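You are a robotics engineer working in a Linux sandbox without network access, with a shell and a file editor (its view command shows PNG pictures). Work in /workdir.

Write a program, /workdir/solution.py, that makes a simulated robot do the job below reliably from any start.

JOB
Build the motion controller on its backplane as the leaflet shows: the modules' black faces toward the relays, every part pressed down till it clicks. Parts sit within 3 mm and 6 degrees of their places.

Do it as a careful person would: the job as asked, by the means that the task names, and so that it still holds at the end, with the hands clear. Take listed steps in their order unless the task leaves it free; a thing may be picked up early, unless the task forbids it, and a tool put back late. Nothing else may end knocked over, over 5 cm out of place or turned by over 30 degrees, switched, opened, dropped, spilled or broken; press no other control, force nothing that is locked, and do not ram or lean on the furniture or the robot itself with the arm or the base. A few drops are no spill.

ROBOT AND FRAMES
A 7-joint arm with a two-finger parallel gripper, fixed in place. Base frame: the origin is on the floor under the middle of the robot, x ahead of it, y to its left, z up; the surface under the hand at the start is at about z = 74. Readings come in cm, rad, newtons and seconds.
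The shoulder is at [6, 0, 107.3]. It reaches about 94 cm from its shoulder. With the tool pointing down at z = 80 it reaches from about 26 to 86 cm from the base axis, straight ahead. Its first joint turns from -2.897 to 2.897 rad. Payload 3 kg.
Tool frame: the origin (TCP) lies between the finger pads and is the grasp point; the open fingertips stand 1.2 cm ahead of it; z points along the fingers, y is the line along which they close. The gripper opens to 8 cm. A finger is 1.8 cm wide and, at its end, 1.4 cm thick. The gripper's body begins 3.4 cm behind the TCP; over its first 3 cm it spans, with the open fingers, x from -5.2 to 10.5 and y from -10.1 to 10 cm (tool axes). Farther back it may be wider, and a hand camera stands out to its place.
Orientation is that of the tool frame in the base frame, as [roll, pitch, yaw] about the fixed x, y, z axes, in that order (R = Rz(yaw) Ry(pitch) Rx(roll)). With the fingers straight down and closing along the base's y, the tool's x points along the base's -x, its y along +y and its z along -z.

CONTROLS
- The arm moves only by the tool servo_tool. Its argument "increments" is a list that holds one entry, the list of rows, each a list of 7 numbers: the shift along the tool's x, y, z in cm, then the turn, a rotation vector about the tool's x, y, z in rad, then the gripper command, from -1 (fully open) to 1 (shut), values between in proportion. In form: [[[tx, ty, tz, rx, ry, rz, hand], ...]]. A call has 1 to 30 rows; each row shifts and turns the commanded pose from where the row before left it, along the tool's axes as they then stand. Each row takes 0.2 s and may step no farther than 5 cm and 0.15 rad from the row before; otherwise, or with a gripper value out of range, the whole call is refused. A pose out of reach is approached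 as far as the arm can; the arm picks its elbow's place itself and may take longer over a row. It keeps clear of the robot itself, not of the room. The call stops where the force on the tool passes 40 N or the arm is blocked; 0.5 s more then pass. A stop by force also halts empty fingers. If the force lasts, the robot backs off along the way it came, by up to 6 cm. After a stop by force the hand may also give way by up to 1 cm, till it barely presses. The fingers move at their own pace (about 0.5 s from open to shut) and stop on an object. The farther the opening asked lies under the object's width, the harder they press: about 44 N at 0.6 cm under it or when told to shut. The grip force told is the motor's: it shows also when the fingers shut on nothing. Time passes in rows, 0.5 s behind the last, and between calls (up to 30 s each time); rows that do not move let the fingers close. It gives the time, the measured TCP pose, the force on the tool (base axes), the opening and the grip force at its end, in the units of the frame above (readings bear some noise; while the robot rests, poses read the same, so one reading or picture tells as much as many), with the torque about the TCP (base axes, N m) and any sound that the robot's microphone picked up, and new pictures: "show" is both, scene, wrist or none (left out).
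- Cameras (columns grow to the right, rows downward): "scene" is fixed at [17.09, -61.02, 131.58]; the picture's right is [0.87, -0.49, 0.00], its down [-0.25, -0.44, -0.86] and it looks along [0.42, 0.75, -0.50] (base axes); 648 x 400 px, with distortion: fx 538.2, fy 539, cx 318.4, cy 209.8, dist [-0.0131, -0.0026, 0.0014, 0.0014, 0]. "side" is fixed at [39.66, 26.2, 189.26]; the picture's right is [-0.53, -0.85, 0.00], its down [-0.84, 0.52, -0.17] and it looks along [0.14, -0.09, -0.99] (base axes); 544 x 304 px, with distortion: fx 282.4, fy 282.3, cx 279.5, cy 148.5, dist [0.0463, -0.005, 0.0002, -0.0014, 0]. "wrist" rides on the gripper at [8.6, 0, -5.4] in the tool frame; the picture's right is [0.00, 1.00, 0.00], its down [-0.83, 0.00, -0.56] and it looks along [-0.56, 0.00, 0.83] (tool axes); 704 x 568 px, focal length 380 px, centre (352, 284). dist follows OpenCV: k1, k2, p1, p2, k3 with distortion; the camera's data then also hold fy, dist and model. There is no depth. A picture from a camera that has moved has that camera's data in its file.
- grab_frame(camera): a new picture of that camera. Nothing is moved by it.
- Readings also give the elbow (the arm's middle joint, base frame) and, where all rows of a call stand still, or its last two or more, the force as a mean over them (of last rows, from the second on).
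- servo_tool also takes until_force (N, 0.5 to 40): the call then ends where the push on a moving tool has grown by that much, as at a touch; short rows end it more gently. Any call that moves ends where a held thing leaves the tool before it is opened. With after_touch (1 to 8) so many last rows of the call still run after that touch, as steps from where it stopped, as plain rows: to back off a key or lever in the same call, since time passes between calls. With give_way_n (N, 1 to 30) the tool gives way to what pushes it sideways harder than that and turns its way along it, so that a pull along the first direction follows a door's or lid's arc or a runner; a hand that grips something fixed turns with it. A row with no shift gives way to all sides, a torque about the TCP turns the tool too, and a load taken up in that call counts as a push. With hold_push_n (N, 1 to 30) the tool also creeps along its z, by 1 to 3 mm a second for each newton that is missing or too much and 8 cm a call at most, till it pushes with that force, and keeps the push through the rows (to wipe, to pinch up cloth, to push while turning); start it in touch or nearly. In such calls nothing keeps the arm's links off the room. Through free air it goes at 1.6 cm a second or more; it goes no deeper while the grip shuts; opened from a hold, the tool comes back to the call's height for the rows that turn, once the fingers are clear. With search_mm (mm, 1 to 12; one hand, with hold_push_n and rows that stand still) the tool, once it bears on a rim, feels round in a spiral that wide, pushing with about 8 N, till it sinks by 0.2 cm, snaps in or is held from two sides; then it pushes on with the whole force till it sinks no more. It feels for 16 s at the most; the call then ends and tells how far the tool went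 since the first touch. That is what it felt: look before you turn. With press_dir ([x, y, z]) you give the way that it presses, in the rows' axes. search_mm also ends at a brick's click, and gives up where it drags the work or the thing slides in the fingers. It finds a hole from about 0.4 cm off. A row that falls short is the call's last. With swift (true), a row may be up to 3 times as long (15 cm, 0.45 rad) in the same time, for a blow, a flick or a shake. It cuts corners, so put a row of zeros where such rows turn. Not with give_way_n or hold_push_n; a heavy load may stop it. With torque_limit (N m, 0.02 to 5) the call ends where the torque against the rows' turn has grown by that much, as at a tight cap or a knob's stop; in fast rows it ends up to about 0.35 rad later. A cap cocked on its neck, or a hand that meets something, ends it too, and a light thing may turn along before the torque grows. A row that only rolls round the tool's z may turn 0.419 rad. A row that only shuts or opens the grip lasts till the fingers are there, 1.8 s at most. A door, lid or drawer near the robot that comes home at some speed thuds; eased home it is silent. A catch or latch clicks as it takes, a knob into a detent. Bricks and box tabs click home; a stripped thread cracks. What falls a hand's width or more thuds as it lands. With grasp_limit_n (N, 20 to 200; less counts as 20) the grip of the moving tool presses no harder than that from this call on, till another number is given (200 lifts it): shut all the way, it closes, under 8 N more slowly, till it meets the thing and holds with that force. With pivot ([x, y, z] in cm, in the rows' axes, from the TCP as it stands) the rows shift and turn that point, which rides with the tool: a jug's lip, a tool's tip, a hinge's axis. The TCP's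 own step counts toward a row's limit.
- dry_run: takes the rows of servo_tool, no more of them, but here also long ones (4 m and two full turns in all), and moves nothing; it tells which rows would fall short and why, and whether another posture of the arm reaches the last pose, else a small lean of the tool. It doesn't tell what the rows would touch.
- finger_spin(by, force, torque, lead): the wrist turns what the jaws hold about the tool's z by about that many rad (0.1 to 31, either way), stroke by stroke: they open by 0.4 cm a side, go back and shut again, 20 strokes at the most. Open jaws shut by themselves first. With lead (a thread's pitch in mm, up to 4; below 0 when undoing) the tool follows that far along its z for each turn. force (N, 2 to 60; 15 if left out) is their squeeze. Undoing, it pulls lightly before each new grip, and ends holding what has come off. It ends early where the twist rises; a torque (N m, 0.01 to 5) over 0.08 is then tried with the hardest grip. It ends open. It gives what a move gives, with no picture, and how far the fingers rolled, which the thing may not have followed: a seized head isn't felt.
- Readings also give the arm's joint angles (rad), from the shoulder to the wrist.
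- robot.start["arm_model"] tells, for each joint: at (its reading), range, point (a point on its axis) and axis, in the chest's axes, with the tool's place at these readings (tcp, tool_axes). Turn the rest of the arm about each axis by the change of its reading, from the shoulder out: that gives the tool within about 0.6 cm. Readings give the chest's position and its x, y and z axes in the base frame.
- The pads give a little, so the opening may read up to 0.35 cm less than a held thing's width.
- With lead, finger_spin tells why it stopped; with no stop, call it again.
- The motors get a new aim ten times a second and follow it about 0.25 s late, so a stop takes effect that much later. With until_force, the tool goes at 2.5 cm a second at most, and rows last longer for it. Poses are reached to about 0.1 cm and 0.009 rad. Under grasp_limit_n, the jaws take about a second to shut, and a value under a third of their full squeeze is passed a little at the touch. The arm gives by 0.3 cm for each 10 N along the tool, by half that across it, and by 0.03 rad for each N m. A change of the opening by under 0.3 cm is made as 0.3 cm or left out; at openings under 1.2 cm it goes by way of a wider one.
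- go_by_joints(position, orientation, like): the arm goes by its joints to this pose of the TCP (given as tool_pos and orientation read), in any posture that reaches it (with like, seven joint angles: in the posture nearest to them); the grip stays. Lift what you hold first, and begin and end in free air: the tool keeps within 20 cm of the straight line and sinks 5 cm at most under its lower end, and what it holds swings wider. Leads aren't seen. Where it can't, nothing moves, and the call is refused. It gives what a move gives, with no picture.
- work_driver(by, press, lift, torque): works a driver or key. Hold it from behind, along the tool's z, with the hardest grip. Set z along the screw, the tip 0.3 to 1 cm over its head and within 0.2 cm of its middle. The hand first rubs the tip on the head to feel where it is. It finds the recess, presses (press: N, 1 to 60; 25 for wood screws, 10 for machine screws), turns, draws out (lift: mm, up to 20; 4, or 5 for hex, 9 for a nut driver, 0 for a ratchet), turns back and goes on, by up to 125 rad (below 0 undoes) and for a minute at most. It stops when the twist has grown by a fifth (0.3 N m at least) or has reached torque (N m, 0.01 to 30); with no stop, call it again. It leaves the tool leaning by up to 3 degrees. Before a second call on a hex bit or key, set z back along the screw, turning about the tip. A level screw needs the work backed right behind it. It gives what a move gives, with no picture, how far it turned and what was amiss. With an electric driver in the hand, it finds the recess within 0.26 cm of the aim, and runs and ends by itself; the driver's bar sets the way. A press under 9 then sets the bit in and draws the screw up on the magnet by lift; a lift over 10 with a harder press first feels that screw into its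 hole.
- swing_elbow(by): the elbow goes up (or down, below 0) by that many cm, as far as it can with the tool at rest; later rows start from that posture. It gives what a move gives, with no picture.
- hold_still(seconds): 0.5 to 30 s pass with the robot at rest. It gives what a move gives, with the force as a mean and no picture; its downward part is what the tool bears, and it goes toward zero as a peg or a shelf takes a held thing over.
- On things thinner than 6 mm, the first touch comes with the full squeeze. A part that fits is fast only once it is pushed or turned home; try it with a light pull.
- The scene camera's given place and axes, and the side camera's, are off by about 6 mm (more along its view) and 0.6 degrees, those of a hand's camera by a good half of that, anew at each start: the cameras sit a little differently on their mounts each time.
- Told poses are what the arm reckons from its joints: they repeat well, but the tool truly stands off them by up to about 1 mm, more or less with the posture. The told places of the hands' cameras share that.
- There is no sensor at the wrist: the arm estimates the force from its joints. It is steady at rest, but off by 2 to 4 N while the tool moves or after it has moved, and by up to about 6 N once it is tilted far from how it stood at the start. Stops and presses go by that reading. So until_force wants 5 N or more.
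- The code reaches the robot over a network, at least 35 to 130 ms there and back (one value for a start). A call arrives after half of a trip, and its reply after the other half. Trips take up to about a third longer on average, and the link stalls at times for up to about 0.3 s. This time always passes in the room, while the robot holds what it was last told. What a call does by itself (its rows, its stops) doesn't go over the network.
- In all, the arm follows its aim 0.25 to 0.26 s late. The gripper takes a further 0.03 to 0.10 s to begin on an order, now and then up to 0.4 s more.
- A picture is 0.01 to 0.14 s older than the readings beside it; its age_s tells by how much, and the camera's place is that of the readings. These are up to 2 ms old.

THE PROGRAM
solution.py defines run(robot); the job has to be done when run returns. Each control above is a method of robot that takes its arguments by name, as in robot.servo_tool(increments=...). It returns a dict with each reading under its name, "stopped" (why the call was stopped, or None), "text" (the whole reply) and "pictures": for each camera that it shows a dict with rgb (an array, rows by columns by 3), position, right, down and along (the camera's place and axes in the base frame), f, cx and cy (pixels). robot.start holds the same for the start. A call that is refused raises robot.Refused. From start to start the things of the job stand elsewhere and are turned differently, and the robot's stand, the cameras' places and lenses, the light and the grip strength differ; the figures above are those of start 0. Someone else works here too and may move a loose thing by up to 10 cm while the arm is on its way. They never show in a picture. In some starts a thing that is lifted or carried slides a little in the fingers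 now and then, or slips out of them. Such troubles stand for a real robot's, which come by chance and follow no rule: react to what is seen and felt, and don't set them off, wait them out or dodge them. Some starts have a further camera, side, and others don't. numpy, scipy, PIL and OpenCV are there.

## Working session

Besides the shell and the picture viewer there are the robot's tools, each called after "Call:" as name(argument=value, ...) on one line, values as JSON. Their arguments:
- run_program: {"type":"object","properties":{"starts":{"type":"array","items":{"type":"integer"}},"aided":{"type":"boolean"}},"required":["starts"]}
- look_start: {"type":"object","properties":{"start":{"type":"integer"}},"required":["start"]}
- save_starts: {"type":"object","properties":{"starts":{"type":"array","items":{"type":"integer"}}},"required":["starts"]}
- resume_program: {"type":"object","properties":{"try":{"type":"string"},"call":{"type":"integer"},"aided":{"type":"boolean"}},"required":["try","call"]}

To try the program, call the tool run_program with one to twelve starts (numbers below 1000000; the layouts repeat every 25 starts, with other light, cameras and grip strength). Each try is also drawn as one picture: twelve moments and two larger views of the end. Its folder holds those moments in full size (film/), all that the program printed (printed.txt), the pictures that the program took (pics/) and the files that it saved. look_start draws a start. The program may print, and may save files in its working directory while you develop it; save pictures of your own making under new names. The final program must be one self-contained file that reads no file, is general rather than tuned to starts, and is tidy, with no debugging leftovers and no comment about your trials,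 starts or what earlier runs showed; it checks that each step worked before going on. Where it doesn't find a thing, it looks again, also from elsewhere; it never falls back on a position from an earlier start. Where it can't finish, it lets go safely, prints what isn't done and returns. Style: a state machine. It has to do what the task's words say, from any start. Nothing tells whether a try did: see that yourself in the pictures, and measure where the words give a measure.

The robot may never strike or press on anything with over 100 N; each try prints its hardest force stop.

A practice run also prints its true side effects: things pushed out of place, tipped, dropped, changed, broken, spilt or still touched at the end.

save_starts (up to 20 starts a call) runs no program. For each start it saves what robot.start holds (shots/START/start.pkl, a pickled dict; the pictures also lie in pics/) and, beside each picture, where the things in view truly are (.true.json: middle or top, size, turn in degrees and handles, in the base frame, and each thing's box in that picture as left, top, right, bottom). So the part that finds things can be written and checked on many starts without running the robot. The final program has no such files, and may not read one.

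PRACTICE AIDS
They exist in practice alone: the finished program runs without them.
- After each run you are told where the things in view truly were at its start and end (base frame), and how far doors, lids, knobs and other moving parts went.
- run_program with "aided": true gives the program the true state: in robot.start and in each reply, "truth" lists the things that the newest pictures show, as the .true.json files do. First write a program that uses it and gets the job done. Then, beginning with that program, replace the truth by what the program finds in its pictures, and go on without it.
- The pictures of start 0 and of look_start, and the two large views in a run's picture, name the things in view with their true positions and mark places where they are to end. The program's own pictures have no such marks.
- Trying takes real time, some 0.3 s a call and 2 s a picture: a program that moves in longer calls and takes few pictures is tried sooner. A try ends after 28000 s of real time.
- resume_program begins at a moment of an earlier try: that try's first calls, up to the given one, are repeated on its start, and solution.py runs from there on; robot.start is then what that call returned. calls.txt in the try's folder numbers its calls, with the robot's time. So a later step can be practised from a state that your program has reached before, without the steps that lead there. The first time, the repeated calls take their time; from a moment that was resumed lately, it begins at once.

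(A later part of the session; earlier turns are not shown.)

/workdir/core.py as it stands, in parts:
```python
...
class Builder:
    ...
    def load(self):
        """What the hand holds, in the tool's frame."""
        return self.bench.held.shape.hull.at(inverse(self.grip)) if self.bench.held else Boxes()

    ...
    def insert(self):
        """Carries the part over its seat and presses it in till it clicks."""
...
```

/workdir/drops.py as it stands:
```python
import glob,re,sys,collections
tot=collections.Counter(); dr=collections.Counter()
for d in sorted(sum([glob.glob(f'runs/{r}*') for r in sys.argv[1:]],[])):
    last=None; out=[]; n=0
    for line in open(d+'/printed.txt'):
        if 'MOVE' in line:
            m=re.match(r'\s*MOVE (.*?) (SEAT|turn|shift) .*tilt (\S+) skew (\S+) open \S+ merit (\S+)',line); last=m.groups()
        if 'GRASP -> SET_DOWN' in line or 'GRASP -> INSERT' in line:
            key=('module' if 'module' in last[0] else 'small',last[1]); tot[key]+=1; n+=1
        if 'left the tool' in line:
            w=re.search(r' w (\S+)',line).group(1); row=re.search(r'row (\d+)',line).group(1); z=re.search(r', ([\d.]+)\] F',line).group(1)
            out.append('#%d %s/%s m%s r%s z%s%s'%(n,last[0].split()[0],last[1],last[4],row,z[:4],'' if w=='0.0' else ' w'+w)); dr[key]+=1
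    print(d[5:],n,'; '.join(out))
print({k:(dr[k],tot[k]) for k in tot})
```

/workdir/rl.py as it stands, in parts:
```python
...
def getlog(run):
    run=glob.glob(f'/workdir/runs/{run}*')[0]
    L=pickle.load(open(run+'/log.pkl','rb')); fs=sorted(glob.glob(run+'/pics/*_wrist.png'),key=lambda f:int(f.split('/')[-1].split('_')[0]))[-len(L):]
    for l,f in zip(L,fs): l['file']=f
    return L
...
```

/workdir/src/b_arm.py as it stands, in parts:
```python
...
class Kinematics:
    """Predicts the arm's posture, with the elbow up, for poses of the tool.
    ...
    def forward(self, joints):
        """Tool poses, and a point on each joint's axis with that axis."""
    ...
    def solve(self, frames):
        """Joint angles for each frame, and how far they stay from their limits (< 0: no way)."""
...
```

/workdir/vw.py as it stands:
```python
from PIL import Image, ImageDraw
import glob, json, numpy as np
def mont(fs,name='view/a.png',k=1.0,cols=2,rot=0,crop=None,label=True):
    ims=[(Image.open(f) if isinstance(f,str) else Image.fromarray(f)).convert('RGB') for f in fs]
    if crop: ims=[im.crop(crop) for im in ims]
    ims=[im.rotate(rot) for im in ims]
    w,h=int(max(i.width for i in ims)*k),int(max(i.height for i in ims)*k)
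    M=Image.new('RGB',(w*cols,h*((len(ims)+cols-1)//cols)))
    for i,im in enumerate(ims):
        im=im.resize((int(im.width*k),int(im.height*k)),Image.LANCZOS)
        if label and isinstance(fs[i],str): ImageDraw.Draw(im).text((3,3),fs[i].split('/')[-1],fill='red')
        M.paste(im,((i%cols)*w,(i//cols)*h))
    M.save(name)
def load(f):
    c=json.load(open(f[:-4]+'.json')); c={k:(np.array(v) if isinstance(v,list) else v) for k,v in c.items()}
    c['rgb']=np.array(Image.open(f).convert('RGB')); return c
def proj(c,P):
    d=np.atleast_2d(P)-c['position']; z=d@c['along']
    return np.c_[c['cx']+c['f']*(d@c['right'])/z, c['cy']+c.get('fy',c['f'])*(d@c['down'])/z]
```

```bash
cd /workdir && cat src/e_machine.py src/dev.py rl.py build.py ed.py lg.sh sm.sh
```

```text
# ---------------------------------------------------------------------------- the state machine

TABLE_HEIGHT = 74.0


class State(enum.Enum):
    FIND_PLATE = enum.auto()
    SURVEY = enum.auto()
    SEARCH = enum.auto()
    CHOOSE = enum.auto()
    APPROACH = enum.auto()
    GRASP = enum.auto()
    SET_DOWN = enum.auto()
    INSERT = enum.auto()
    VERIFY = enum.auto()
    RECOVER = enum.auto()
    INSPECT = enum.auto()
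    GIVE_UP = enum.auto()
    DONE = enum.auto()


class Builder:
    """Each state is the method of its name; it does one step and returns the next state."""

    MOST_MOVES = 16

    def __init__(self, robot):
        self.robot, self.arm = robot, Arm(robot)
        self.bench = Bench(TABLE_HEIGHT)
        self.planner = Planner(self.arm, Kinematics(robot.start), self.bench)
        self.mount = inverse(self.arm.pose) @ told_camera(robot.start["pictures"]["wrist"])
        self.tint = None
        self.views = []
        self.move = self.grip = None
        self.moves = 0
        self.trouble = ""

    def run(self):
        state = State.FIND_PLATE
        while state is not State.DONE:
            state = self.step(state)

    def step(self, state):
        try:
            return getattr(self, state.name.lower())()
        except self.robot.Refused as refusal:
            return State.DONE if state is State.GIVE_UP else self.fail(f"the robot refused a call ({refusal})")

    def fail(self, trouble):
        self.trouble = trouble
        return State.GIVE_UP

    # ------------------------------------------------------------------ moving and looking

    @property
    def load(self):
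        """What the hand holds, in the tool's frame."""
        return self.bench.held.shape.hull.at(inverse(self.grip)) if self.bench.held else Boxes()

    def holding(self):
        return abs(self.arm.width - self.move.hold.width) < 0.35

    def fly(self, goal):
        """Goes round everything to the goal, or to as little above it as is clear."""
        if abs(self.arm.joints[4]) > 2.2:
            self.unwind()
        way = self.planner.route(goal, self.load)
        return way is not None and self.arm.follow(way, 3.2)

    def unwind(self):
        """Turns a flipped wrist back, high above the table."""
        for _ in range(12):
            if self.arm.pose[2, 3] < self.bench.floor + 28:
                self.rise(5.0)
        start = self.robot.start
        self.arm.note(self.robot.go_by_joints(position=start["tool_pos"], orientation=start["orientation"],
                                              like=start["joint angles"]))

    def travel(self, goal):
        """Flies to the goal, and feels its way down for the last part."""
        return self.fly(goal) and (apart(self.arm.pose, goal)[0] < 0.5 or self.arm.creep(goal, 9))

    def rise(self, by):
        return self.arm.follow([raised(self.arm.pose, by)], 1.5)

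    def view_of(self, picture):
        tool = self.arm.pose
        return View(picture, tool @ self.mount, self.tint, tool, finger_boxes(self.arm.width).grown(0.25).at(tool))

    def picture(self):
        view = self.view_of(self.robot.grab_frame(camera="wrist")["pictures"]["wrist"])
        if self.bench.held:
            self.bench.held.pose = view.tool @ inverse(self.grip)
        return view

    def look_at(self, target, yaw, tilt, distance):
        """A view of the target from about the wished side, or None if none can be reached."""
        self.arm.want_opening(FULLY_OPEN)
        for tool in self.planner.viewpoints(target, self.mount, yaw, tilt, distance)[:3]:
            if self.travel(tool):
                return self.picture()
        return None

    def bearing(self, point):
        way = point - self.planner.kinematics.shoulder
        return math.atan2(way[1], way[0])

    def scan(self, target, turn=0.0, tilt=0.0, distance=36):
        """Looks at a place and updates the parts; returns those that it saw."""
        view = self.look_at(target, self.bearing(target) + turn, tilt, distance)
        return self.bench.observe(view) if view else []

    # ------------------------------------------------------------------ states

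    def find_plate(self):
        """Finds the backplane in the first pictures, else by looking round, and the leaflet behind it."""
        bench, shoulder = self.bench, self.planner.kinematics.shoulder
        views = [self.view_of(picture) if name == "wrist" else View(picture, told_camera(picture))
                 for name, picture in self.robot.start["pictures"].items()]
        for bearing in np.array([0, 45, -45, 90, -90, 135, -135]) * DEG:
            guess = plate_guesses(views, bench.floor, shoulder + 15 * X, 80, 1.0)[0][1]
            view = self.look_at(moved(guess, 4 * Y), self.bearing(guess[:3, 3]), 0.0, 45)
            if view:
                views.append(view)
                _, guess = max((plate_guesses([view], floor, guess[:3, 3], 9, 0.4)[0]
                                for floor in bench.floor + np.arange(-4, 5, 2)), key=lambda g: g[0])
                plate, share = fit_plate(view, guess)
                if share > 0.75:
                    bench.plate, self.views, self.tint = plate, [view], view.tint
                    bench.leaflet = find_leaflet(views, plate)[0]
                    return State.SURVEY
            ahead = [*(shoulder + 55 * spin(Z * bearing) @ X)[:2], bench.floor]
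            views += filter(None, [self.look_at(np.array(ahead), bearing, 0.0, 50)])
        return self.fail("the backplane was not found")

    def survey(self):
        """Looks the table over, and calibrates the hand camera on the backplane."""
        bench = self.bench
        shots = [(x, y, 0, 0, 37) for x, y in ((-32, 12), (-30, -14), (0, -17), (30, -14), (32, 12))]
        shots += [(6, 0, -90, 0, 21), (0, 0, -170, 45, 21), (0, 0, 0, -10, 21), (-6, 0, 90, 0, 21), (0, 4, 0, 50, 22)]
        for x, y, turn, tilt, distance in shots:
            target = moved(bench.plate, [x, y, 0])
            self.views += filter(None, [self.look_at(target, self.bearing(target) + turn * DEG, tilt * DEG, distance)])
        for offset in 0.6 * np.array([0 * X, X, -X, Y, -Y]):
            plate, mount, share = calibrate(self.views, shifted(self.views[0].tool[:3, :3] @ offset) @ bench.plate,
                                            shifted(offset) @ self.mount)
            if share > 0.85:
                break
        else:
            return self.fail("the backplane could not be measured")
        bench.plate, self.mount = plate, mount
        for view in self.views:
            view.frame = view.tool @ self.mount
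        bench.leaflet = find_leaflet(self.views, bench.plate)[0]
        for view in self.views:
            bench.observe(view)
        self.views = []
        return State.CHOOSE

    def search(self):
        """Looks for missing parts where they were last, then all over the table."""
        bench = self.bench
        places = [(p.last_place, turn, 30) for turn in (0, 1.4) for p in bench.missing if p.last_place is not None]
        places += [(moved(bench.plate, [x, y, 0]), turn, distance) for turn, distance in ((0.5, 34), (-1.2, 28))
                   for x, y in ((0, 14), (-22, 16), (-45, 18), (-42, -8), (-20, -20), (-18, 0), (18, 0), (20, -20),
                                (42, -8), (45, 18), (22, 16))]
        for place, turn, distance in places:
            self.scan(place, turn, 12 * DEG, distance)
            if not bench.missing:
                return State.CHOOSE
        return self.fail("not found: " + ", ".join(p.shape.name for p in bench.missing))

    def choose(self):
        """Plans the next grip."""
        bench = self.bench
        if bench.built == len(bench.steps):
            return State.INSPECT
        if bench.missing:
            return State.SEARCH
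        name = bench.steps[bench.built][0].name
        self.moves += 1
        if self.moves > self.MOST_MOVES:
            return self.fail(f"the {name} did not go in")
        self.move = self.planner.next_move()
        if self.move is None:
            for part in bench.loose:
                if part.shape.name == name:
                    self.scan(part.middle, 0.8 * self.moves, 10 * DEG, 22)
            self.moves += 3
            return State.CHOOSE
        return State.APPROACH

    def approach(self):
        """Brings the open hand over the part, and makes sure that the plan still fits."""
        move, part = self.move, self.move.part
        self.arm.want_opening(move.opening)
        if not self.travel(raised(move.grip_pose, HOVER)):
            return State.RECOVER
        before = part.pose
        if part not in self.bench.observe(self.picture()):
            if part.pose is not None:
                part.lose()
            return State.CHOOSE
        distance, angle = apart(before, part.pose)
        if distance > 1.5 or angle > 0.3 or not self.planner.ranked(part, [move.hold], self.bench.obstacles(part)):
            return State.CHOOSE
        return State.GRASP

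    def grasp(self):
        """Goes down, shuts the fingers and checks their width."""
        arm, move = self.arm, self.move
        goal = move.grip_pose
        arm.follow([raised(goal, HOVER)], 0.7)
        if arm.creep(goal, 9) or apart(arm.pose, goal)[0] < 0.3:
            arm.settle_at(goal)
            arm.shut()
            if self.holding():
                self.bench.held, self.grip = move.part, move.hold.tool
                return State.INSERT if move.seating else State.SET_DOWN
            arm.open_to(move.opening)
        move.part.missed.append(goal)
        return State.RECOVER

    def set_down(self):
        """Carries the part to its free spot and lets go once it touches the table."""
        arm, move = self.arm, self.move
        goal = move.target @ self.grip @ turned(Y, move.hold.ease)
        if not (self.fly(goal) and self.holding()):
            return State.RECOVER
        spare = lowest(hand_boxes(arm.width), goal) - self.bench.floor
        for force in (5, 8):
            if arm.creep(raised(goal, -np.clip(spare, 0.2, 1.0)), force, 0.3) or arm.pose[2, 3] < goal[2, 3] + 0.3:
                break
        if not self.holding():
            return State.RECOVER
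        self.let_go(move.target, 2.4)
        return State.CHOOSE

    def let_go(self, where, play):
        part, self.bench.held = self.bench.held, None
        part.pose, part.range = where, math.inf
        self.arm.open_to(min(self.move.hold.width + play, FULLY_OPEN))

    def insert(self):
        """Carries the part over its seat and presses it in till it clicks."""
        arm, seat, shape = self.arm, self.move.target, self.move.part.shape
        arm.clicks = 0
        if not (self.fly(seat @ self.grip) and self.holding()):
            return State.RECOVER
        goal = seat @ self.grip
        if arm.creep(raised(goal, shape.plug + 0.6), 7):
            arm.settle_at(raised(goal, shape.plug + 0.6))
        arm.creep(raised(goal, -0.1), 7, 0.2)
        for search in (3, 5):
            if not arm.clicks and self.holding():
                arm.press(30, 5, search_mm=search, press_dir=(-arm.pose[2, :3]).tolist())
        if not arm.clicks:
            return State.RECOVER
        self.let_go(seat, RELEASE_PLAY)
        return State.VERIFY

    def verify(self):
        """Looks whether the part sits in its seat."""
        self.rise(HOVER)
        self.move.part.seated = True
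        self.bench.built += 1
        self.moves = 0
        self.bench.observe(self.picture())
        return State.CHOOSE

    def recover(self):
        """After a stop, a miss or a slip: gets clear, and finds out where the part is now."""
        bench, part = self.bench, self.move.part
        if bench.held and not self.holding():
            self.let_go(self.arm.pose @ inverse(self.grip), 2.4)
            part.lose()
        self.rise(3.0)
        if bench.held:
            part.pose = self.arm.pose @ inverse(self.grip)
            self.moves += 1
            self.move = Move(part, Hold(self.grip, self.move.hold.width, 0.0, self.move.hold.up), self.move.opening)
            self.move.target = self.planner.spot(self.move, self.planner.step_of(part))
            if self.move.target is None or self.moves > self.MOST_MOVES:
                return self.fail(f"found no place for the {part.shape.name}")
            return State.SET_DOWN
        if part.pose is not None:
            part.range = math.inf
            self.scan(part.middle, 0.8 * self.moves, 10 * DEG, 22)
        return State.CHOOSE

    def inspect(self):
        self.look_at(self.bench.plate[:3, 3], self.bearing(self.bench.plate[:3, 3]), 0.0, 32)
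        return State.DONE

    def give_up(self):
        print("Not done:", self.trouble)
        return State.DONE


def run(robot):
    Builder(robot).run()
import pickle, time as _time, traceback
np.set_printoptions(precision=2, suppress=True, linewidth=200)
LOG = []
STOP_AT = globals().get('STOP_AT', 99)
_step, _picture, _note, _send = Builder.step, Builder.picture, Arm.note, Arm.send
CUR = {'calls': 0}
def P(*a): print(*a, flush=True)
def desc(f): return '(%.1f %.1f %.2f) up%s' % (*f[:3, 3], np.round(f[2, :3], 2))
def step(self, state):
    CUR['state'] = state.name; CUR['b'] = self
    if self.bench.built >= STOP_AT and state is State.CHOOSE and not self.bench.missing: return State.DONE
    t = _time.process_time()
    if state is State.APPROACH:
        m = self.move; g = m.grip_pose
        P('  MOVE', m.part.shape.name, 'SEAT' if m.seating else 'turn' if (m.hold.up != m.part.up).any() else 'shift', m.part.middle, m.part.up, 'tilt %.0f skew %.0f open %.1f merit %.2f' % (np.degrees(np.arcsin(g[2, 0])), np.degrees(m.hold.skew), m.opening, m.hold.merit), '->', m.target[:3, 3])
    out = _step(self, state)
    P('[%d] t=%.0f c=%d %s -> %s (%.1fs)' % (self.bench.built, self.arm.reading['time'], CUR['calls'], state.name, out.name, _time.process_time() - t))
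    if state is State.SURVEY:
        P('plate', self.bench.plate[:3, 3], 'mount', self.mount[:3, 3], 'leaflet', (inverse(self.bench.plate) @ self.bench.leaflet)[:2, 3])
        for p in self.bench.parts: P('   ', p.shape.name, None if p.pose is None else (p.middle, p.up, round(p.range), p.votes))
    return out
def picture(self):
    b = self.bench
    snap = pickle.dumps(([(p.pose, p.range, p.votes, p.seated) for p in b.parts], b.plate, b.leaflet, b.built, b.bare))
    v = _picture(self)
    LOG.append(dict(state=CUR['state'], tool=v.tool, width=self.arm.width, mount=self.mount, tint=v.tint, grip=self.grip, snap=snap, call=CUR['calls'], joints=self.arm.joints,
                    held=b.parts.index(b.held) if b.held else None, focus=b.parts.index(self.move.part) if self.move else None,
                    target=self.move.target if self.move else None, truth=CUR.get('truth')))
    P('    pic', len(LOG), CUR['state'])
    return v
def send(self, rows, **o):
    ok = _send(self, rows, **o); r = self.reading
    if r['stopped'] or r.get('heard') or o:
        P('    c%d' % CUR['calls'], {k: v for k, v in o.items() if k != 'press_dir'}, r['tool_pos'], 'F', r['wrist_force'], 'w', r['width'], r.get('heard', ''), r.get('the tool went since the first touch', ''), (r['stopped'] or '')[:110])
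    return ok
def slip_report(self, tag):
    part = self.bench.held
    tr = [t for t in CUR.get('truth') or [] if np.allclose(t['size'], part.shape.size, atol=.11)]
    tr = min(tr, key=lambda t: np.linalg.norm(t['centre'] - part.middle), default=None)
    if tr and np.linalg.norm(tr['centre'] - part.middle) < 5:
        d = tr['centre'] - part.middle; tilt = np.degrees(np.arccos(np.clip(part.pose[2, 2], -1, 1)))
        P('    held', tag, 'SLIP' if np.linalg.norm(d) > .3 else 'ok', 'tool', self.arm.pose[:3, :3].T @ d, 'base', d, 'tilt', tr.get('tilt'), '%.0f' % tilt)
_fly = Builder.fly
def fly(self, goal):
    ok = _fly(self, goal)
    if not ok: P('    FLY failed', self.arm.pose[:3, 3], goal[:3, 3], self.arm.joints, [l[:150] for l in self.arm.reading['text'].split('\n') if 'out of reach' in l])
    if self.bench.held and 'truth' in self.robot.start and self.holding():
        self.picture(); slip_report(self, CUR['state'])
    return ok
Builder.step, Builder.picture, Arm.send, Builder.fly = step, picture, send, fly
class Spy:
    def __init__(self, r): self.r = r; self.start = r.start; self.Refused = r.Refused
    def __getattr__(self, n):
        f = getattr(self.r, n)
        def g(**k):
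            CUR['calls'] += 1; out = f(**k)
            if n == 'grab_frame':
                CUR['truth'] = out.get('truth')
                if 'keys' not in CUR: CUR['keys'] = 1; P(list(out))
            return out
        return g
_run = run
def run(robot):
    import sys, io
    t = _time.time()
    try: _run(Spy(robot))
    except Exception: traceback.print_exc(file=sys.stdout)
    pickle.dump(LOG, open('log.pkl', 'wb'))
    b = CUR['b']
    print('.' * 3000 + '\nRESULT built', b.bench.built, b.trouble, 'sim %.0f real %.0f' % (b.arm.reading['time'], _time.time() - t))
"""replay helpers for dev logs"""
from t_find import *
from vw import load
import glob
np.set_printoptions(precision=2,suppress=True,linewidth=170)
def getlog(run):
    run=glob.glob(f'/workdir/runs/{run}*')[0]
    L=pickle.load(open(run+'/log.pkl','rb')); fs=sorted(glob.glob(run+'/pics/*_wrist.png'),key=lambda f:int(f.split('/')[-1].split('_')[0]))[-len(L):]
    for l,f in zip(L,fs): l['file']=f
    return L
def view(l,mount=None):
    T=l['tool']; return View(load(l['file']),T@(l['mount'] if mount is None else mount),l['tint'],T,finger_boxes(l['width']).grown(.25).at(T))
def bench(l):
    b=Bench(74); ps,b.plate,b.leaflet,b.built,b.bare=pickle.loads(l['snap'])
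    for p,(a,r,v,s) in zip(b.parts,ps): p.pose,p.range,p.votes,p.seated=a,r,v,s
    if l['held'] is not None: b.held=b.parts[l['held']]; b.held.pose=l['tool']@inverse(l['grip'])
    return b
import sys,glob
src=''.join(open(f).read() for f in sorted(glob.glob('/workdir/src/[a-e]_*.py')))
open('/workdir/core.py','w').write(src)
if len(sys.argv)>1 and sys.argv[1]=='core': sys.exit()
for name in sys.argv[1:]: src+='\n\n'+open(f'/workdir/src/{name}.py').read()
open('/workdir/solution.py','w').write(src)
def sub(f,a,b,n=1):
    s=open(f).read(); assert s.count(a)>=1,(f,a); open(f,'w').write(s.replace(a,b) if n==0 else s.replace(a,b,n))
def cut(f,a,b,new):
    """replace from marker a up to (not incl.) marker b"""
    s=open(f).read(); i=s.index(a); j=s.index(b,i+1) if b else len(s); open(f,'w').write(s[:i]+new+s[j:])
A,B,C,D,E,V=['/workdir/src/'+n+'.py' for n in ('a_model','b_arm','c_vision','d_plan','e_machine','dev')]
#!/bin/bash
# condensed log: lg.sh run [from] [to]
grep -v "^    pic\|held .* ok tool\|^\.\|^$\|CHOOSE -> APPROACH\|APPROACH -> GRASP\|GRASP -> SET_DOWN\|GRASP -> INSERT\|SET_DOWN -> CHOOSE\|VERIFY -> CHOOSE\|INSERT -> VERIFY\|(array" runs/$1*/printed.txt | grep -v "until_force': \(9\|10\)} .* w [0-9.]*   $" | sed "s/{'until_force': \([0-9]*\)}/u\1/; s/{'hold_push_n': 30, 'search_mm': \([0-9]*\)}/search\1/; s/stopped in row \([0-9]*\): the force on the tool changed.*/STOP\1/; s/stopped in row [0-9]*: it sank and bears.*/sank/; s/  */ /g; s/terminal block/term/" | sed -n "${2:-1},${3:-400}p" | cut -c1-170
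#!/bin/bash
# summary of anomalies: sm.sh run
for d in runs/$1*; do echo "== $d $(tail -1 $d/printed.txt) moves $(grep -c MOVE $d/printed.txt)"; grep "SLIP\|FLY failed\|-> RECOVER\|-> SEARCH\|Error\|left the tool\|Not done\|passed 40\|None$" $d/printed.txt | sed "s/  */ /g; s/; the commanded.*//" | cut -c1-${W:-190} | head -${2:-8}; done
```

```bash
cd /workdir && ls runs | tr '\n' ' '; d=$(ls -d runs/012_start27*); ls $d; sed -n 283,292p $d/calls.txt | cut -c1-300; grep -n "c28[0-9] \|c=28[0-9]" $d/printed.txt | cut -c1-200 | head; python3 drops.py 010 012 2>&1 | tail -45
```

```text
003_start0 004_start0 005_start0 006_start0 007_start0 008_start5 008_start7 009_start7 010_start25 010_start26 010_start27 010_start28 010_start29 010_start32 011_start27 012_start27 012_start28 012_start29 012_start31 012_start33 012_start34 012_start35 012_start36 012_start37 012_start38 calls.txt
film
film.png
log.pkl
pics
printed.txt
solution.py
283 575.9 s servo_tool
284 578.8 s servo_tool
285 578.9 s grab_frame
286 580.0 s servo_tool
287 581.4 s servo_tool
288 582.4 s servo_tool
289 587.9 s servo_tool
290 588.0 s grab_frame
291 594.0 s servo_tool
292 594.1 s grab_frame
271:    c282 {'until_force': 5} [63.89, -14.79, 75.83] F [0.9, -0.7, -0.2] w 3.29   stopped in row 10: the force on the tool changed by as much as was asked; the commanded pose now lies on the r
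272:[6] t=576 c=283 SET_DOWN -> CHOOSE (0.1s)
273:[6] t=576 c=283 CHOOSE -> APPROACH (0.3s)
276:[6] t=579 c=285 APPROACH -> GRASP (0.4s)
277:    c287 {'until_force': 9} [63.84, -14.87, 79.54] F [-0.3, -1.3, -0.6] w 5.8   
278:[6] t=581 c=287 GRASP -> RECOVER (0.0s)
010_start25 47 #8 input/turn m1.09 r14 z81.8; #9 input/turn m1.09 r5 z82.4; #47 fuse/SEAT m1.56 r19 z82.9
010_start26 42 
010_start27 0 
010_start28 16 
010_start29 1 #1 relay/shift m0.12 r7 z86.8
010_start32 46 #31 green/shift m0.58 r15 z81.6
012_start27 20 #2 supply/turn m1.11 r10 z82.6
012_start28 51 #2 supply/turn m1.11 r6 z82.5; #14 safety/SEAT m1.77 r17 z89.8; #40 relay/turn m1.03 r6 z79.7
012_start29 52 #11 output/shift m0.80 r21 z77.8; #31 yellow/SEAT m1.44 r9 z86.9; #35 green/SEAT m1.44 r18 z88.9; #39 relay/turn m0.94 r5 z81.9
012_start31 42 
012_start33 54 #4 processor/turn m1.10 r11 z84.4; #6 processor/turn m1.10 r4 z82.2; #9 input/shift m0.99 r8 z77.7 w3.2; #16 safety/turn m1.09 r6 z80.1; #22 blue/shift m0.53 r24 z79.7; #38 green/turn m0.54 r16 z80.7; #46 relay/shift m0.88 r4 z77.9
012_start34 50 #5 processor/turn m1.10 r10 z82.4; #34 relay/shift m0.88 r5 z78.1; #37 relay/SEAT m1.64 r5 z85.6; #40 relay/shift m1.00 r15 z77.8
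012_start35 43 #12 safety/turn m1.09 r17 z82.2; #43 fuse/SEAT m1.52 r24 z81.8
012_start36 21 
012_start37 49 #14 fuse/shift m-0.02 r27 z82.5 w4.68; #38 relay/shift m0.68 r6 z79.9; #39 relay/shift m1.00 r4 z79.6
012_start38 48 #2 supply/turn m1.11 r4 z82.2; #6 processor/turn m1.10 r5 z82.4; #18 axis/turn m1.08 r18 z83.2
{('module', 'shift'): (3, 57), ('module', 'turn'): (12, 97), ('module', 'SEAT'): (1, 86), ('small', 'shift'): (8, 89), ('small', 'turn'): (3, 128), ('small', 'SEAT'): (5, 125)}
```

```bash
cd /workdir && cp solution.py /tmp/sol_dev_prev.py && cat > solution.py <<'EOF'
import numpy as np
from scipy.spatial.transform import Rotation
def run(robot):
    s=robot.start
    print(s['text'][:900])
    R=Rotation.from_euler('xyz',s['orientation']).as_matrix()
    d=R.T@np.array([0,0,-.5])
    rows=[[*map(float,d),0,0,0,-0.45]]*9
    print(robot.dry_run(increments=[rows])['text'][:900])
    r=robot.servo_tool(increments=[rows],until_force=9,show='both')
    print(r['text'][:1200])
EOF
```

```text
(no output)
```

Call:
resume_program(try="012_start27", call=286)

```text
start 27: the program ran to its end; ended at 582 s after 2 calls; force stops 0; side effects: none; picture: runs/013_start27/film.png
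truly, at the start (base frame, cm): supply module middle [70.4, 0.8, 75.9], turned 165.0 degrees; processor module middle [49.9, 42.4, 76.2], turned 81.0 degrees; input module middle [56.2, 52.4, 75.2], turned 41.0 degrees; output module middle [62.8, -14.1, 75.2], turned -13.0 degrees; safety module middle [34.3, 8.6, 75.2], turned 153.0 degrees; axis module middle [35.3, -4.6, 75.5], turned -151.0 degrees; terminal block middle [72.0, 18.9, 74.7], turned -167.0 degrees; memory block middle [63.8, 51.6, 74.7], turned -39.0 degrees; terminal block middle [43.1, 13.8, 74.7], turned -158.0 degrees; terminal block middle [44.3, 22.7, 74.7], turned 151.0 degrees; terminal block middle [58.2, -5.9, 74.7], turned 36.0 degrees; terminal block middle [37.0, -19.3, 74.7], turned 126.0 degrees; plug-in relay middle [31.5, 24.5, 75.1], turned 162.0 degrees; plug-in relay middle [67.0, 29.5, 75.1], turned -97.0 degrees; plug-in relay middle [59.0, 31.9, 75.1], turned -164.0 degrees; fuse carrier middle [43.7, -3.7, 74.7], turned 161.0 degrees
truly, at the end (base frame, cm): supply module middle [58.7, 21.8, 78.2], turned -89.0 degrees; processor module middle [58.7, 16.7, 78.2], turned -90.0 degrees; input module middle [58.7, 12.3, 78.2], turned -90.0 degrees; output module middle [58.7, 8.9, 78.2], turned -90.0 degrees; safety module middle [58.7, 5.5, 78.2], turned -90.0 degrees; axis module middle [58.7, 1.8, 78.2], turned -91.0 degrees; terminal block middle [63.7, -14.0, 74.7], turned 120.0 degrees; memory block middle [63.8, 51.6, 74.7], turned -39.0 degrees; terminal block middle [43.1, 13.8, 74.7], turned -158.0 degrees; terminal block middle [44.3, 22.7, 74.7], turned 151.0 degrees; terminal block middle [58.2, -5.9, 74.7], turned 36.0 degrees; terminal block middle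 [37.0, -19.3, 74.7], turned 126.0 degrees; plug-in relay middle [31.5, 24.5, 75.1], turned 162.0 degrees; plug-in relay middle [67.0, 29.5, 75.1], turned -97.0 degrees; plug-in relay middle [59.0, 31.9, 75.1], turned -164.0 degrees; fuse carrier middle [43.7, -3.7, 74.7], turned 161.0 degrees
time: 580.0
tool_pos: [64.0, -14.97, 80.79]
orientation: [3.138, -0.885, 2.096]
wrist_force: [-1.5, -1.2, 0.0]
ft_torque: [0.21, -0.44, -0.11]
width: 5.8
finger_force: 0.1
joint angles: [-2.855, -1.721, 1.543, 1.215, 1.864, 2.421, 0.182]
elbow: [38.31, 0.9, 102.79]
joints allow a turn about the tool's z of: [1.92, -3.665]
chest position: [-0.01, 0.01, 107.3]
chest axes: [[1.0, 0.0, 0.0], [0.0, 1.0, 0.0], [0.0, 0.0, 1.0]]
would fall short: row 4, 7 (row 4: joint 1, 2 at its end (1 is at the shoulder); short by 0.5 cm and 0.0 rad; another posture of the arm reaches the last pose)
time: 581.5
tool_pos: [63.92, -14.89, 79.32]
orientation: [3.136, -0.887, 2.096]
wrist_force: [-0.1, -1.8, -0.5]
ft_torque: [0.27, -0.11, 0.1]
width: 5.8
finger_force: 0.0
joint angles: [-2.855, -1.733, 1.562, 1.21, 1.869, 2.4, 0.18]
elbow: [38.29, 0.9, 102.29]
out of reach, approached as far as the arm can: row 4 (row 4: joint 1, 2 at its end (1 is at the shoulder); short by 0.5 cm and 0.0 rad)
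joints allow a turn about the tool's z of: [1.92, -3.665]
chest position: [-0.01, 0.01, 107.3]
chest axes: [[1.0, 0.0, 0.0], [0.0, 1.0, 0.0], [0.0, 0.0, 1.0]]
```

```bash
cd /workdir && cat > /tmp/j.py <<'EOF'
import sys; sys.path.insert(0,'/workdir')
from rl import *
L=getlog('012_start27')
for i,l in enumerate(L[:95]):
    if i>60: print(i,l['state'],l['call'],l['tool'][:3,3],l['joints'])
import glob
for r in sorted(glob.glob('/workdir/runs/012*')):
    L=getlog(r.split('/')[-1]); J=np.array([l['joints'] for l in L])
    print(r[-11:], 'q3',J[:,2].min().round(2),J[:,2].max().round(2),'q1',J[:,0].min().round(2),J[:,0].max().round(2),'q2',J[:,1].min().round(2),J[:,1].max().round(2),'q5',np.abs(J[:,4]).max().round(2), 'n|q3|>.5',(np.abs(J[:,2])>.5).sum(),len(J))
EOF
python3 /tmp/j.py
```

```text
61 RECOVER 290 [ 63.66 -13.44  88.84] [-2.12 -1.43  1.62  1.95  1.32  1.36 -2.26]
62 APPROACH 292 [ 64.15 -15.1   80.89] [-2.85 -1.72  1.53  1.21  1.86  2.42  0.14]
63 RECOVER 297 [ 63.22 -13.58  88.9 ] [-2.07 -1.42  1.63  2.06  1.46  1.28 -3.13]
64 APPROACH 299 [ 64.08 -15.16  80.8 ] [-2.85 -1.71  1.55  1.21  1.84  2.41  0.14]
65 RECOVER 305 [ 62.91 -14.05  88.91] [-2.6  -0.45  2.38  2.19  0.63  0.52 -3.64]
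66 APPROACH 308 [ 64.   -15.18  80.91] [-2.86 -1.72  1.53  1.21  1.85  2.42  0.1 ]
67 RECOVER 313 [ 63.36 -14.86  88.91] [-2.24 -1.44  1.58  1.98  1.59  1.61  0.93]
68 APPROACH 315 [ 64.09 -15.07  80.94] [-2.86 -1.72  1.53  1.2   1.85  2.42  0.19]
69 RECOVER 320 [ 63.47 -14.87  88.95] [-2.27 -1.44  1.58  1.93  1.55  1.65  0.67]
70 APPROACH 322 [ 64.19 -15.08  80.95] [-2.86 -1.62  1.66  1.2   1.71  2.33  0.17]
71 RECOVER 327 [ 64.09 -14.59  88.82] [-2.33 -1.45  1.57  1.8   1.45  1.72 -0.07]
72 APPROACH 329 [ 64.07 -15.15  80.99] [-2.85 -1.63  1.64  1.21  1.72  2.34  0.16]
73 RECOVER 334 [ 64.33 -14.1   88.85] [-2.29 -1.45  1.59  1.77  1.33  1.66 -0.8 ]
74 APPROACH 336 [ 64.08 -15.12  80.97] [-2.86 -1.7   1.56  1.2   1.81  2.4   0.15]
75 RECOVER 341 [ 64.07 -13.62  88.9 ] [-2.2  -1.42  1.62  1.85  1.26  1.49 -1.57]
76 APPROACH 343 [ 64.15 -15.07  80.89] [-2.85 -1.72  1.54  1.21  1.85  2.41  0.14]
77 RECOVER 348 [ 63.65 -13.47  88.88] [-2.11 -1.42  1.63  1.97  1.33  1.33 -2.39]
78 APPROACH 350 [ 64.08 -15.07  80.9 ] [-2.86 -1.7   1.57  1.21  1.82  2.4   0.14]
79 RECOVER 355 [ 63.12 -13.68  88.87] [-2.07 -1.43  1.62  2.07  1.49  1.28 -3.27]
80 APPROACH 357 [ 64.11 -15.13  80.78] [-2.86 -1.71  1.55  1.21  1.85  2.41  0.15]
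81 RECOVER 363 [ 62.89 -14.18  88.85] [-2.85 -0.38  2.62  2.2   0.45  0.48 -3.64]
82 APPROACH 366 [ 64.07 -15.11  80.88] [-2.86 -1.72  1.54  1.22  1.87  2.42  0.14]
83 RECOVER 371 [ 63.08 -14.75  88.78] [-2.19 -1.43  1.59  2.03  1.62  1.53  1.32]
84 APPROACH 373 [ 64.12 -15.04  80.91] [-2.86 -1.72  1.54  1.21  1.87  2.42  0.2 ]
85 RECOVER 378 [ 63.6  -14.82  88.89] [-2.29 -1.44  1.57  1.91  1.54  1.68  0.56]
86 APPROACH 380 [ 64.09 -15.16  80.94] [-2.86 -1.63  1.65  1.21  1.73  2.34  0.18]
87 RECOVER 385 [ 64.12 -14.63  88.89] [-2.32 -1.43  1.59  1.8   1.41  1.69 -0.17]
88 APPROACH 387 [ 64.06 -15.12  80.99] [-2.85 -1.61  1.67  1.22  1.7   2.33  0.15]
89 RECOVER 392 [ 64.23 -14.12  88.9 ] [-2.29 -1.46  1.58  1.78  1.33  1.65 -0.92]
012_start27 q3 -0.22 2.62 q1 -2.86 0.47 q2 -1.72 1.35 q5 1.87 n|q3|>.5 69 90
012_start28 q3 -0.44 0.85 q1 -1.14 1.31 q2 -0.74 1.25 q5 1.62 n|q3|>.5 28 139
012_start29 q3 -1.51 0.13 q1 0.0 2.33 q2 -0.55 1.36 q5 1.77 n|q3|>.5 95 159
012_start31 q3 -0.35 1.32 q1 -0.79 1.86 q2 -0.45 1.48 q5 1.6 n|q3|>.5 71 115
012_start33 q3 -0.78 2.51 q1 -2.37 1.02 q2 -0.93 1.17 q5 1.82 n|q3|>.5 35 146
012_start34 q3 -1.29 0.96 q1 -1.18 1.63 q2 -1.09 1.32 q5 1.66 n|q3|>.5 67 137
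012_start35 q3 -0.86 0.74 q1 -1.47 0.98 q2 -0.57 1.41 q5 1.76 n|q3|>.5 15 139
012_start36 q3 -0.45 0.88 q1 -1.06 1.19 q2 -0.73 1.07 q5 1.65 n|q3|>.5 11 122
012_start37 q3 -0.74 0.8 q1 -0.71 1.23 q2 -0.69 1.21 q5 1.69 n|q3|>.5 21 133
012_start38 q3 -0.43 0.86 q1 -1.11 1.25 q2 -0.74 1.21 q5 1.63 n|q3|>.5 19 132
```

```bash
cd /workdir && cat > /tmp/j.py <<'EOF'
import sys; sys.path.insert(0,'/workdir')
from rl import *
import glob
st=pickle.load(open('/workdir/shots/0/start.pkl','rb'))
K=Kinematics(st)
for r in sorted(glob.glob('/workdir/runs/012*')):
    L=getlog(r.split('/')[-1]); J=np.array([l['joints'] for l in L]); T=np.array([l['tool'] for l in L])
    Jp,room=K.solve(T)
    e=K.forward(J)[1][:,3]; ep=K.forward(Jp)[1][:,3]
    d=np.linalg.norm(e-ep,axis=1)
    print(r[-11:],' '.join('%d'%x for x in d[::3]))
    if r.endswith('27') or r.endswith('29'):
        for i in range(0,60 if r.endswith('27') else 0,2): print('   ',i,L[i]['state'],T[i,:3,3],J[i],Jp[i],'%.0f'%d[i])
EOF
python3 /tmp/j.py
```

```text
012_start27 3 4 0 5 1 0 5 6 9 16 6 18 12 11 15 10 15 31 19 27 20 36 20 33 19 32 20 5 20 31
    0 FIND_PLATE [ 47.25   9.31 108.92] [-0.06 -0.41  0.26  2.43  0.11  1.11 -0.1 ] [ 0.22 -0.39  0.    2.43 -0.    1.1  -0.01] 3
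    2 SURVEY [ 35.45  35.52 101.22] [ 0.29 -0.22  0.58  2.44  0.15  0.89 -0.1 ] [ 0.88 -0.18  0.    2.44 -0.    0.88  0.01] 4
    4 SURVEY [ 33.55 -14.31 101.44] [-0.46 -0.71 -0.02  2.87 -0.01  0.98  0.02] [-0.48 -0.71  0.    2.87  0.    0.98  0.01] 0
    6 SURVEY [54.94  6.68 87.03] [ 0.01  0.19  0.13  2.42 -0.05  0.53  1.62] [0.14 0.19 0.   2.42 0.   0.53 1.59] 1
    8 SURVEY [48.77 10.34 90.66] [-0.22 -0.07  0.47  2.71  0.1   0.33 -0.07] [ 0.24 -0.06  0.    2.71  0.    0.32 -0.  ] 1
    10 SURVEY [66.29 18.67 83.77] [ 0.35  1.32  0.15  0.57 -0.42  2.09 -0.34] [ 0.4   1.31  0.    0.58 -0.3   2.08 -0.37] 0
    12 APPROACH [70.57  0.48 81.42] [-0.07  0.65  0.08  1.83 -0.08  0.65  0.33] [ 0.01  0.65  0.    1.83 -0.    0.65  0.28] 1
    14 APPROACH [ 65.21 -26.95  81.46] [-0.68  0.89  0.08  1.45  0.69  1.29  0.77] [-0.62  0.89  0.    1.45  0.75  1.32  0.74] 1
    16 APPROACH [ 67.38 -27.96  81.48] [-0.68  0.93  0.09  1.39  0.73  1.27  0.83] [-0.61  0.93  0.    1.38  0.79  1.3   0.8 ] 1
    18 APPROACH [ 63.38 -28.21  84.3 ] [-0.81  0.62  0.38  1.86 -0.33  0.73 -2.  ] [-0.46  0.58  0.    1.86  0.    0.7  -2.21] 6
    20 VERIFY [58.78 21.66 85.01] [-0.13  0.47  0.51  2.14 -0.35  0.61 -0.96] [ 0.39  0.41  0.    2.15  0.04  0.58 -1.23] 7
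    22 APPROACH [50.24 43.44 81.53] [ 0.34  0.65  0.44  1.93 -0.43  0.66 -0.36] [ 0.78  0.59  0.    1.94  0.01  0.61 -0.64] 7
    24 APPROACH [49.98 41.3  82.05] [0.06 0.7  0.57 1.99 0.78 0.7  0.92] [0.58 0.61 0.   1.95 1.14 0.94 0.74] 9
    26 SET_DOWN [50.38 41.86 80.67] [-0.02  1.23  0.96  1.35 -0.41  1.51 -2.23] [ 0.62  0.93  0.    1.34  0.41  1.52 -2.68] 15
    28 INSERT [58.64 16.55 89.59] [-0.47  0.38  0.77  2.2  -0.41  0.71 -0.98] [ 0.31  0.27  0.    2.21 -0.    0.66 -1.26] 8
    30 APPROACH [56.43 52.3  80.51] [ 0.47  0.96  0.45  1.39 -0.47  0.9   0.33] [ 0.8   0.89  0.    1.41 -0.    0.84  0.09] 7
    32 APPROACH [51.79 45.53 80.73] [-0.01  0.9   0.71  1.84  0.55  0.65  1.08] [0.61 0.73 0.   1.78 1.16 0.97 0.79] 13
    34 APPROACH [51.61 45.82 84.28] [-0.05  0.93  0.97  1.77 -0.93  0.97 -1.48] [ 0.79  0.6   0.    1.84  0.    0.7  -2.01] 17
    36 VERIFY [58.72 12.03 85.03] [-0.67  0.53  0.86  2.22 -0.67  0.66 -0.89] [ 0.22  0.34  0.    2.26  0.01  0.54 -1.35] 12
    38 SET_DOWN [ 67.51 -16.07  77.99] [-0.81  0.83  0.58  1.82 -0.67  0.7  -0.89] [-0.26  0.7   0.    1.85  0.    0.59 -1.3 ] 11
    40 SET_DOWN [ 67.52 -16.62  80.28] [-1.17  1.29  1.06  1.46 -0.44  1.26 -1.91] [-0.42  0.89  0.    1.44  0.59  1.32 -2.47] 19
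    42 INSERT [58.66  8.7  88.99] [-0.97  0.56  1.13  2.23 -0.74  0.8  -0.89] [ 0.16  0.24  0.    2.28 -0.01  0.62 -1.4 ] 15
    44 APPROACH [34.29  8.49 80.72] [-1.74 -0.08  2.06  2.88  0.59  0.48  0.23] [0.28 0.03 0.   2.89 0.43 0.44 0.35] 3
    46 APPROACH [41.91 34.17 80.84] [-1.85 -0.91  2.48  1.63  0.43  1.67 -0.27] [0.75 0.76 0.   1.65 0.03 1.58 0.03] 11
    48 APPROACH [41.53 39.77 85.  ] [-1.27 -0.62  2.13  2.23  0.83  0.73 -2.15] [ 0.84  0.33  0.    2.28 -0.    0.53 -1.59] 16
    50 VERIFY [58.7   5.15 85.75] [-1.91 -0.69  2.02  2.23  0.93  0.81 -2.1 ] [ 0.1   0.3   0.    2.3   0.01  0.54 -1.49] 18
    52 SET_DOWN [ 47.44 -16.09  78.34] [-2.2  -1.12  1.99  2.2   0.82  1.13 -1.16] [-0.28  0.47  0.    2.24 -0.38  0.91 -0.32] 29
    54 SET_DOWN [ 53.38 -18.4   80.67] [-2.72 -0.91  2.08  2.08  1.37  1.51 -2.81] [-0.54  0.5   0.    2.13  0.79  0.96 -2.56] 20
    56 INSERT [58.64  1.63 89.87] [-1.76 -1.05  1.69  2.21  1.2   1.19 -2.29] [ 0.03  0.2   0.    2.3  -0.    0.63 -1.53] 29
    58 APPROACH [72.49 18.68 80.77] [-2.2  -1.38  1.94  1.22  1.14  1.54 -0.42] [0.27 0.93 0.   1.28 0.01 1.19 0.02] 16
012_start28 1 4 0 5 6 2 0 3 10 3 10 3 4 4 6 2 9 7 3 8 7 1 4 1 12 0 0 2 1 3 3 6 1 4 7 7 2 0 13 7 16 0 1 1 11 0 0
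012_start29 2 6 8 3 3 3 4 0 0 6 6 5 2 10 13 19 20 19 28 13 18 24 11 1 3 0 8 1 9 15 9 9 13 6 1 0 21 7 2 13 6 7 6 8 7 9 6 6 3 6 14 11 16
012_start31 0 1 2 4 1 1 3 7 22 0 1 1 0 7 0 0 8 14 6 10 30 20 21 22 24 20 18 9 18 13 26 14 11 26 21 22 23 13 12
012_start33 2 6 6 1 2 9 2 2 1 2 6 3 2 2 3 3 0 3 2 10 1 7 17 1 1 2 9 6 3 7 2 7 1 4 0 10 3 4 1 4 13 0 18 20 0 3 0 3 3
012_start34 8 16 16 4 13 11 13 4 5 4 0 6 12 10 7 7 9 0 0 4 8 10 7 3 12 6 6 21 23 4 5 7 1 3 4 3 1 1 2 1 0 4 3 4 1 8
012_start35 1 4 7 0 2 0 2 7 0 13 3 2 4 0 0 1 4 8 1 1 2 5 2 2 2 9 2 0 8 7 1 3 3 3 3 1 3 1 3 1 0 3 0 3 6 8 0
012_start36 2 1 2 1 0 0 3 9 5 2 13 3 3 1 1 1 0 0 1 9 2 1 3 0 0 0 2 0 1 0 1 1 0 1 0 1 0 2 4 1 1
012_start37 1 4 0 5 10 3 2 3 2 7 6 3 0 1 2 2 0 0 1 10 6 3 4 0 3 0 10 0 2 2 0 1 2 1 0 5 11 6 1 0 1 3 1 2 0
012_start38 2 1 2 1 0 2 6 0 1 1 8 11 15 2 0 2 1 6 0 1 6 3 2 8 6 12 4 1 3 16 3 1 3 2 17 1 2 1 3 1 1 1 0 1
```

```bash
cd /workdir && cat > solution.py <<'EOF'
import numpy as np
def run(robot):
    s=robot.start
    def show(r): print(r['time'],r['tool_pos'],r['orientation'],r['joint angles'],r['elbow'],r['stopped'],[l[:200] for l in r['text'].split('\n') if l.split(':')[0] not in ('time','tool_pos','orientation','wrist_force','ft_torque','width','finger_force','joint angles','elbow','chest position','chest axes')])
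    show(s)
    for i in range(2):
        try: show(robot.swing_elbow(by=40))
        except robot.Refused as e: print('refused',e)
    r=robot.hold_still(seconds=.5)
    try: show(robot.go_by_joints(position=[47.5,9.4,105],orientation=[3.14,0,3.135],like=[0.215, -0.264, 0.007, 2.564, 0.005, 0.841, 0.225]))
    except robot.Refused as e: print('refused',e)
    print('.'*3000)
EOF
```

```text
(no output)
```

Call:
resume_program(try="012_start27", call=289)

```text
start 27: the program ran to its end; ended at 598 s after 4 calls; force stops 0; side effects: none; picture: runs/014_start27/film.png
truly, at the start (base frame, cm): supply module middle [70.4, 0.8, 75.9], turned 165.0 degrees; processor module middle [49.9, 42.4, 76.2], turned 81.0 degrees; input module middle [56.2, 52.4, 75.2], turned 41.0 degrees; output module middle [62.8, -14.1, 75.2], turned -13.0 degrees; safety module middle [34.3, 8.6, 75.2], turned 153.0 degrees; axis module middle [35.3, -4.6, 75.5], turned -151.0 degrees; terminal block middle [72.0, 18.9, 74.7], turned -167.0 degrees; memory block middle [63.8, 51.6, 74.7], turned -39.0 degrees; terminal block middle [43.1, 13.8, 74.7], turned -158.0 degrees; terminal block middle [44.3, 22.7, 74.7], turned 151.0 degrees; terminal block middle [58.2, -5.9, 74.7], turned 36.0 degrees; terminal block middle [37.0, -19.3, 74.7], turned 126.0 degrees; plug-in relay middle [31.5, 24.5, 75.1], turned 162.0 degrees; plug-in relay middle [67.0, 29.5, 75.1], turned -97.0 degrees; plug-in relay middle [59.0, 31.9, 75.1], turned -164.0 degrees; fuse carrier middle [43.7, -3.7, 74.7], turned 161.0 degrees
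truly, at the end (base frame, cm): supply module middle [58.7, 21.8, 78.2], turned -89.0 degrees; processor module middle [58.7, 16.7, 78.2], turned -90.0 degrees; input module middle [58.7, 12.3, 78.2], turned -90.0 degrees; output module middle [58.7, 8.9, 78.2], turned -90.0 degrees; safety module middle [58.7, 5.5, 78.2], turned -90.0 degrees; axis module middle [58.7, 1.8, 78.2], turned -91.0 degrees; terminal block middle [63.7, -14.0, 74.7], turned 120.0 degrees; memory block middle [63.8, 51.6, 74.7], turned -39.0 degrees; terminal block middle [43.1, 13.8, 74.7], turned -158.0 degrees; terminal block middle [44.3, 22.7, 74.7], turned 151.0 degrees; terminal block middle [58.2, -5.9, 74.7], turned 36.0 degrees; terminal block middle [37.0, -19.3, 74.7], turned 126.0 degrees; plug-in relay middle [31.5, 24.5, 75.1], turned 162.0 degrees; plug-in relay middle [67.0, 29.5, 75.1], turned -97.0 degrees; plug-in relay middle [59.0, 31.9, 75.1], turned -164.0 degrees; fuse carrier middle [43.7, -3.7, 74.7], turned 161.0 degrees
..........................................................................................................................................................................................................................................................................................................................................................................................................................................................................................................................................................................................................................................................................................................................................................................................................................................................................................................................................................................................................................................................................................................................................................................................................................................................................................................................................................................................................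.........................................................................................................................................................................................................................................................................................................................................................................................................................................................................................................................................................................................................................................................................................................................................................................................................................................................................................................................................................................................................................................................................................................................................................................................
```

```bash
cd /workdir && cut -c1-400 runs/014*/printed.txt | head
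```

```text
587.9 [63.68, -13.44, 88.85] [3.136, -0.173, -1.784] [-2.121, -1.428, 1.625, 1.953, 1.321, 1.36, -2.258] [29.41, 22.4, 111.29] None ["joints allow a turn about the tool's z of: [4.363, -1.396]"]
590.2 [63.72, -13.48, 88.86] [3.14, -0.174, -1.786] [-2.817, -0.443, 2.604, 2.056, 0.073, 0.71, -1.581] [26.29, 2.4, 132.79] None ['out of reach, approached as far as the arm can: row 1']
591.1 [63.66, -13.44, 88.86] [3.14, -0.174, -1.786] [-2.813, -0.443, 2.602, 2.059, 0.073, 0.707, -1.581] [26.2, 2.4, 132.8] None ['out of reach, approached as far as the arm can: row 1']
597.9 [47.49, 9.36, 104.99] [3.138, -0.002, 3.134] [0.208, -0.344, 0.012, 2.494, 0.01, 0.991, 0.22] [3.1, -0.51, 139.81] None []
................................................................................................................................................................................................................................................................................................................................................................................................................
```

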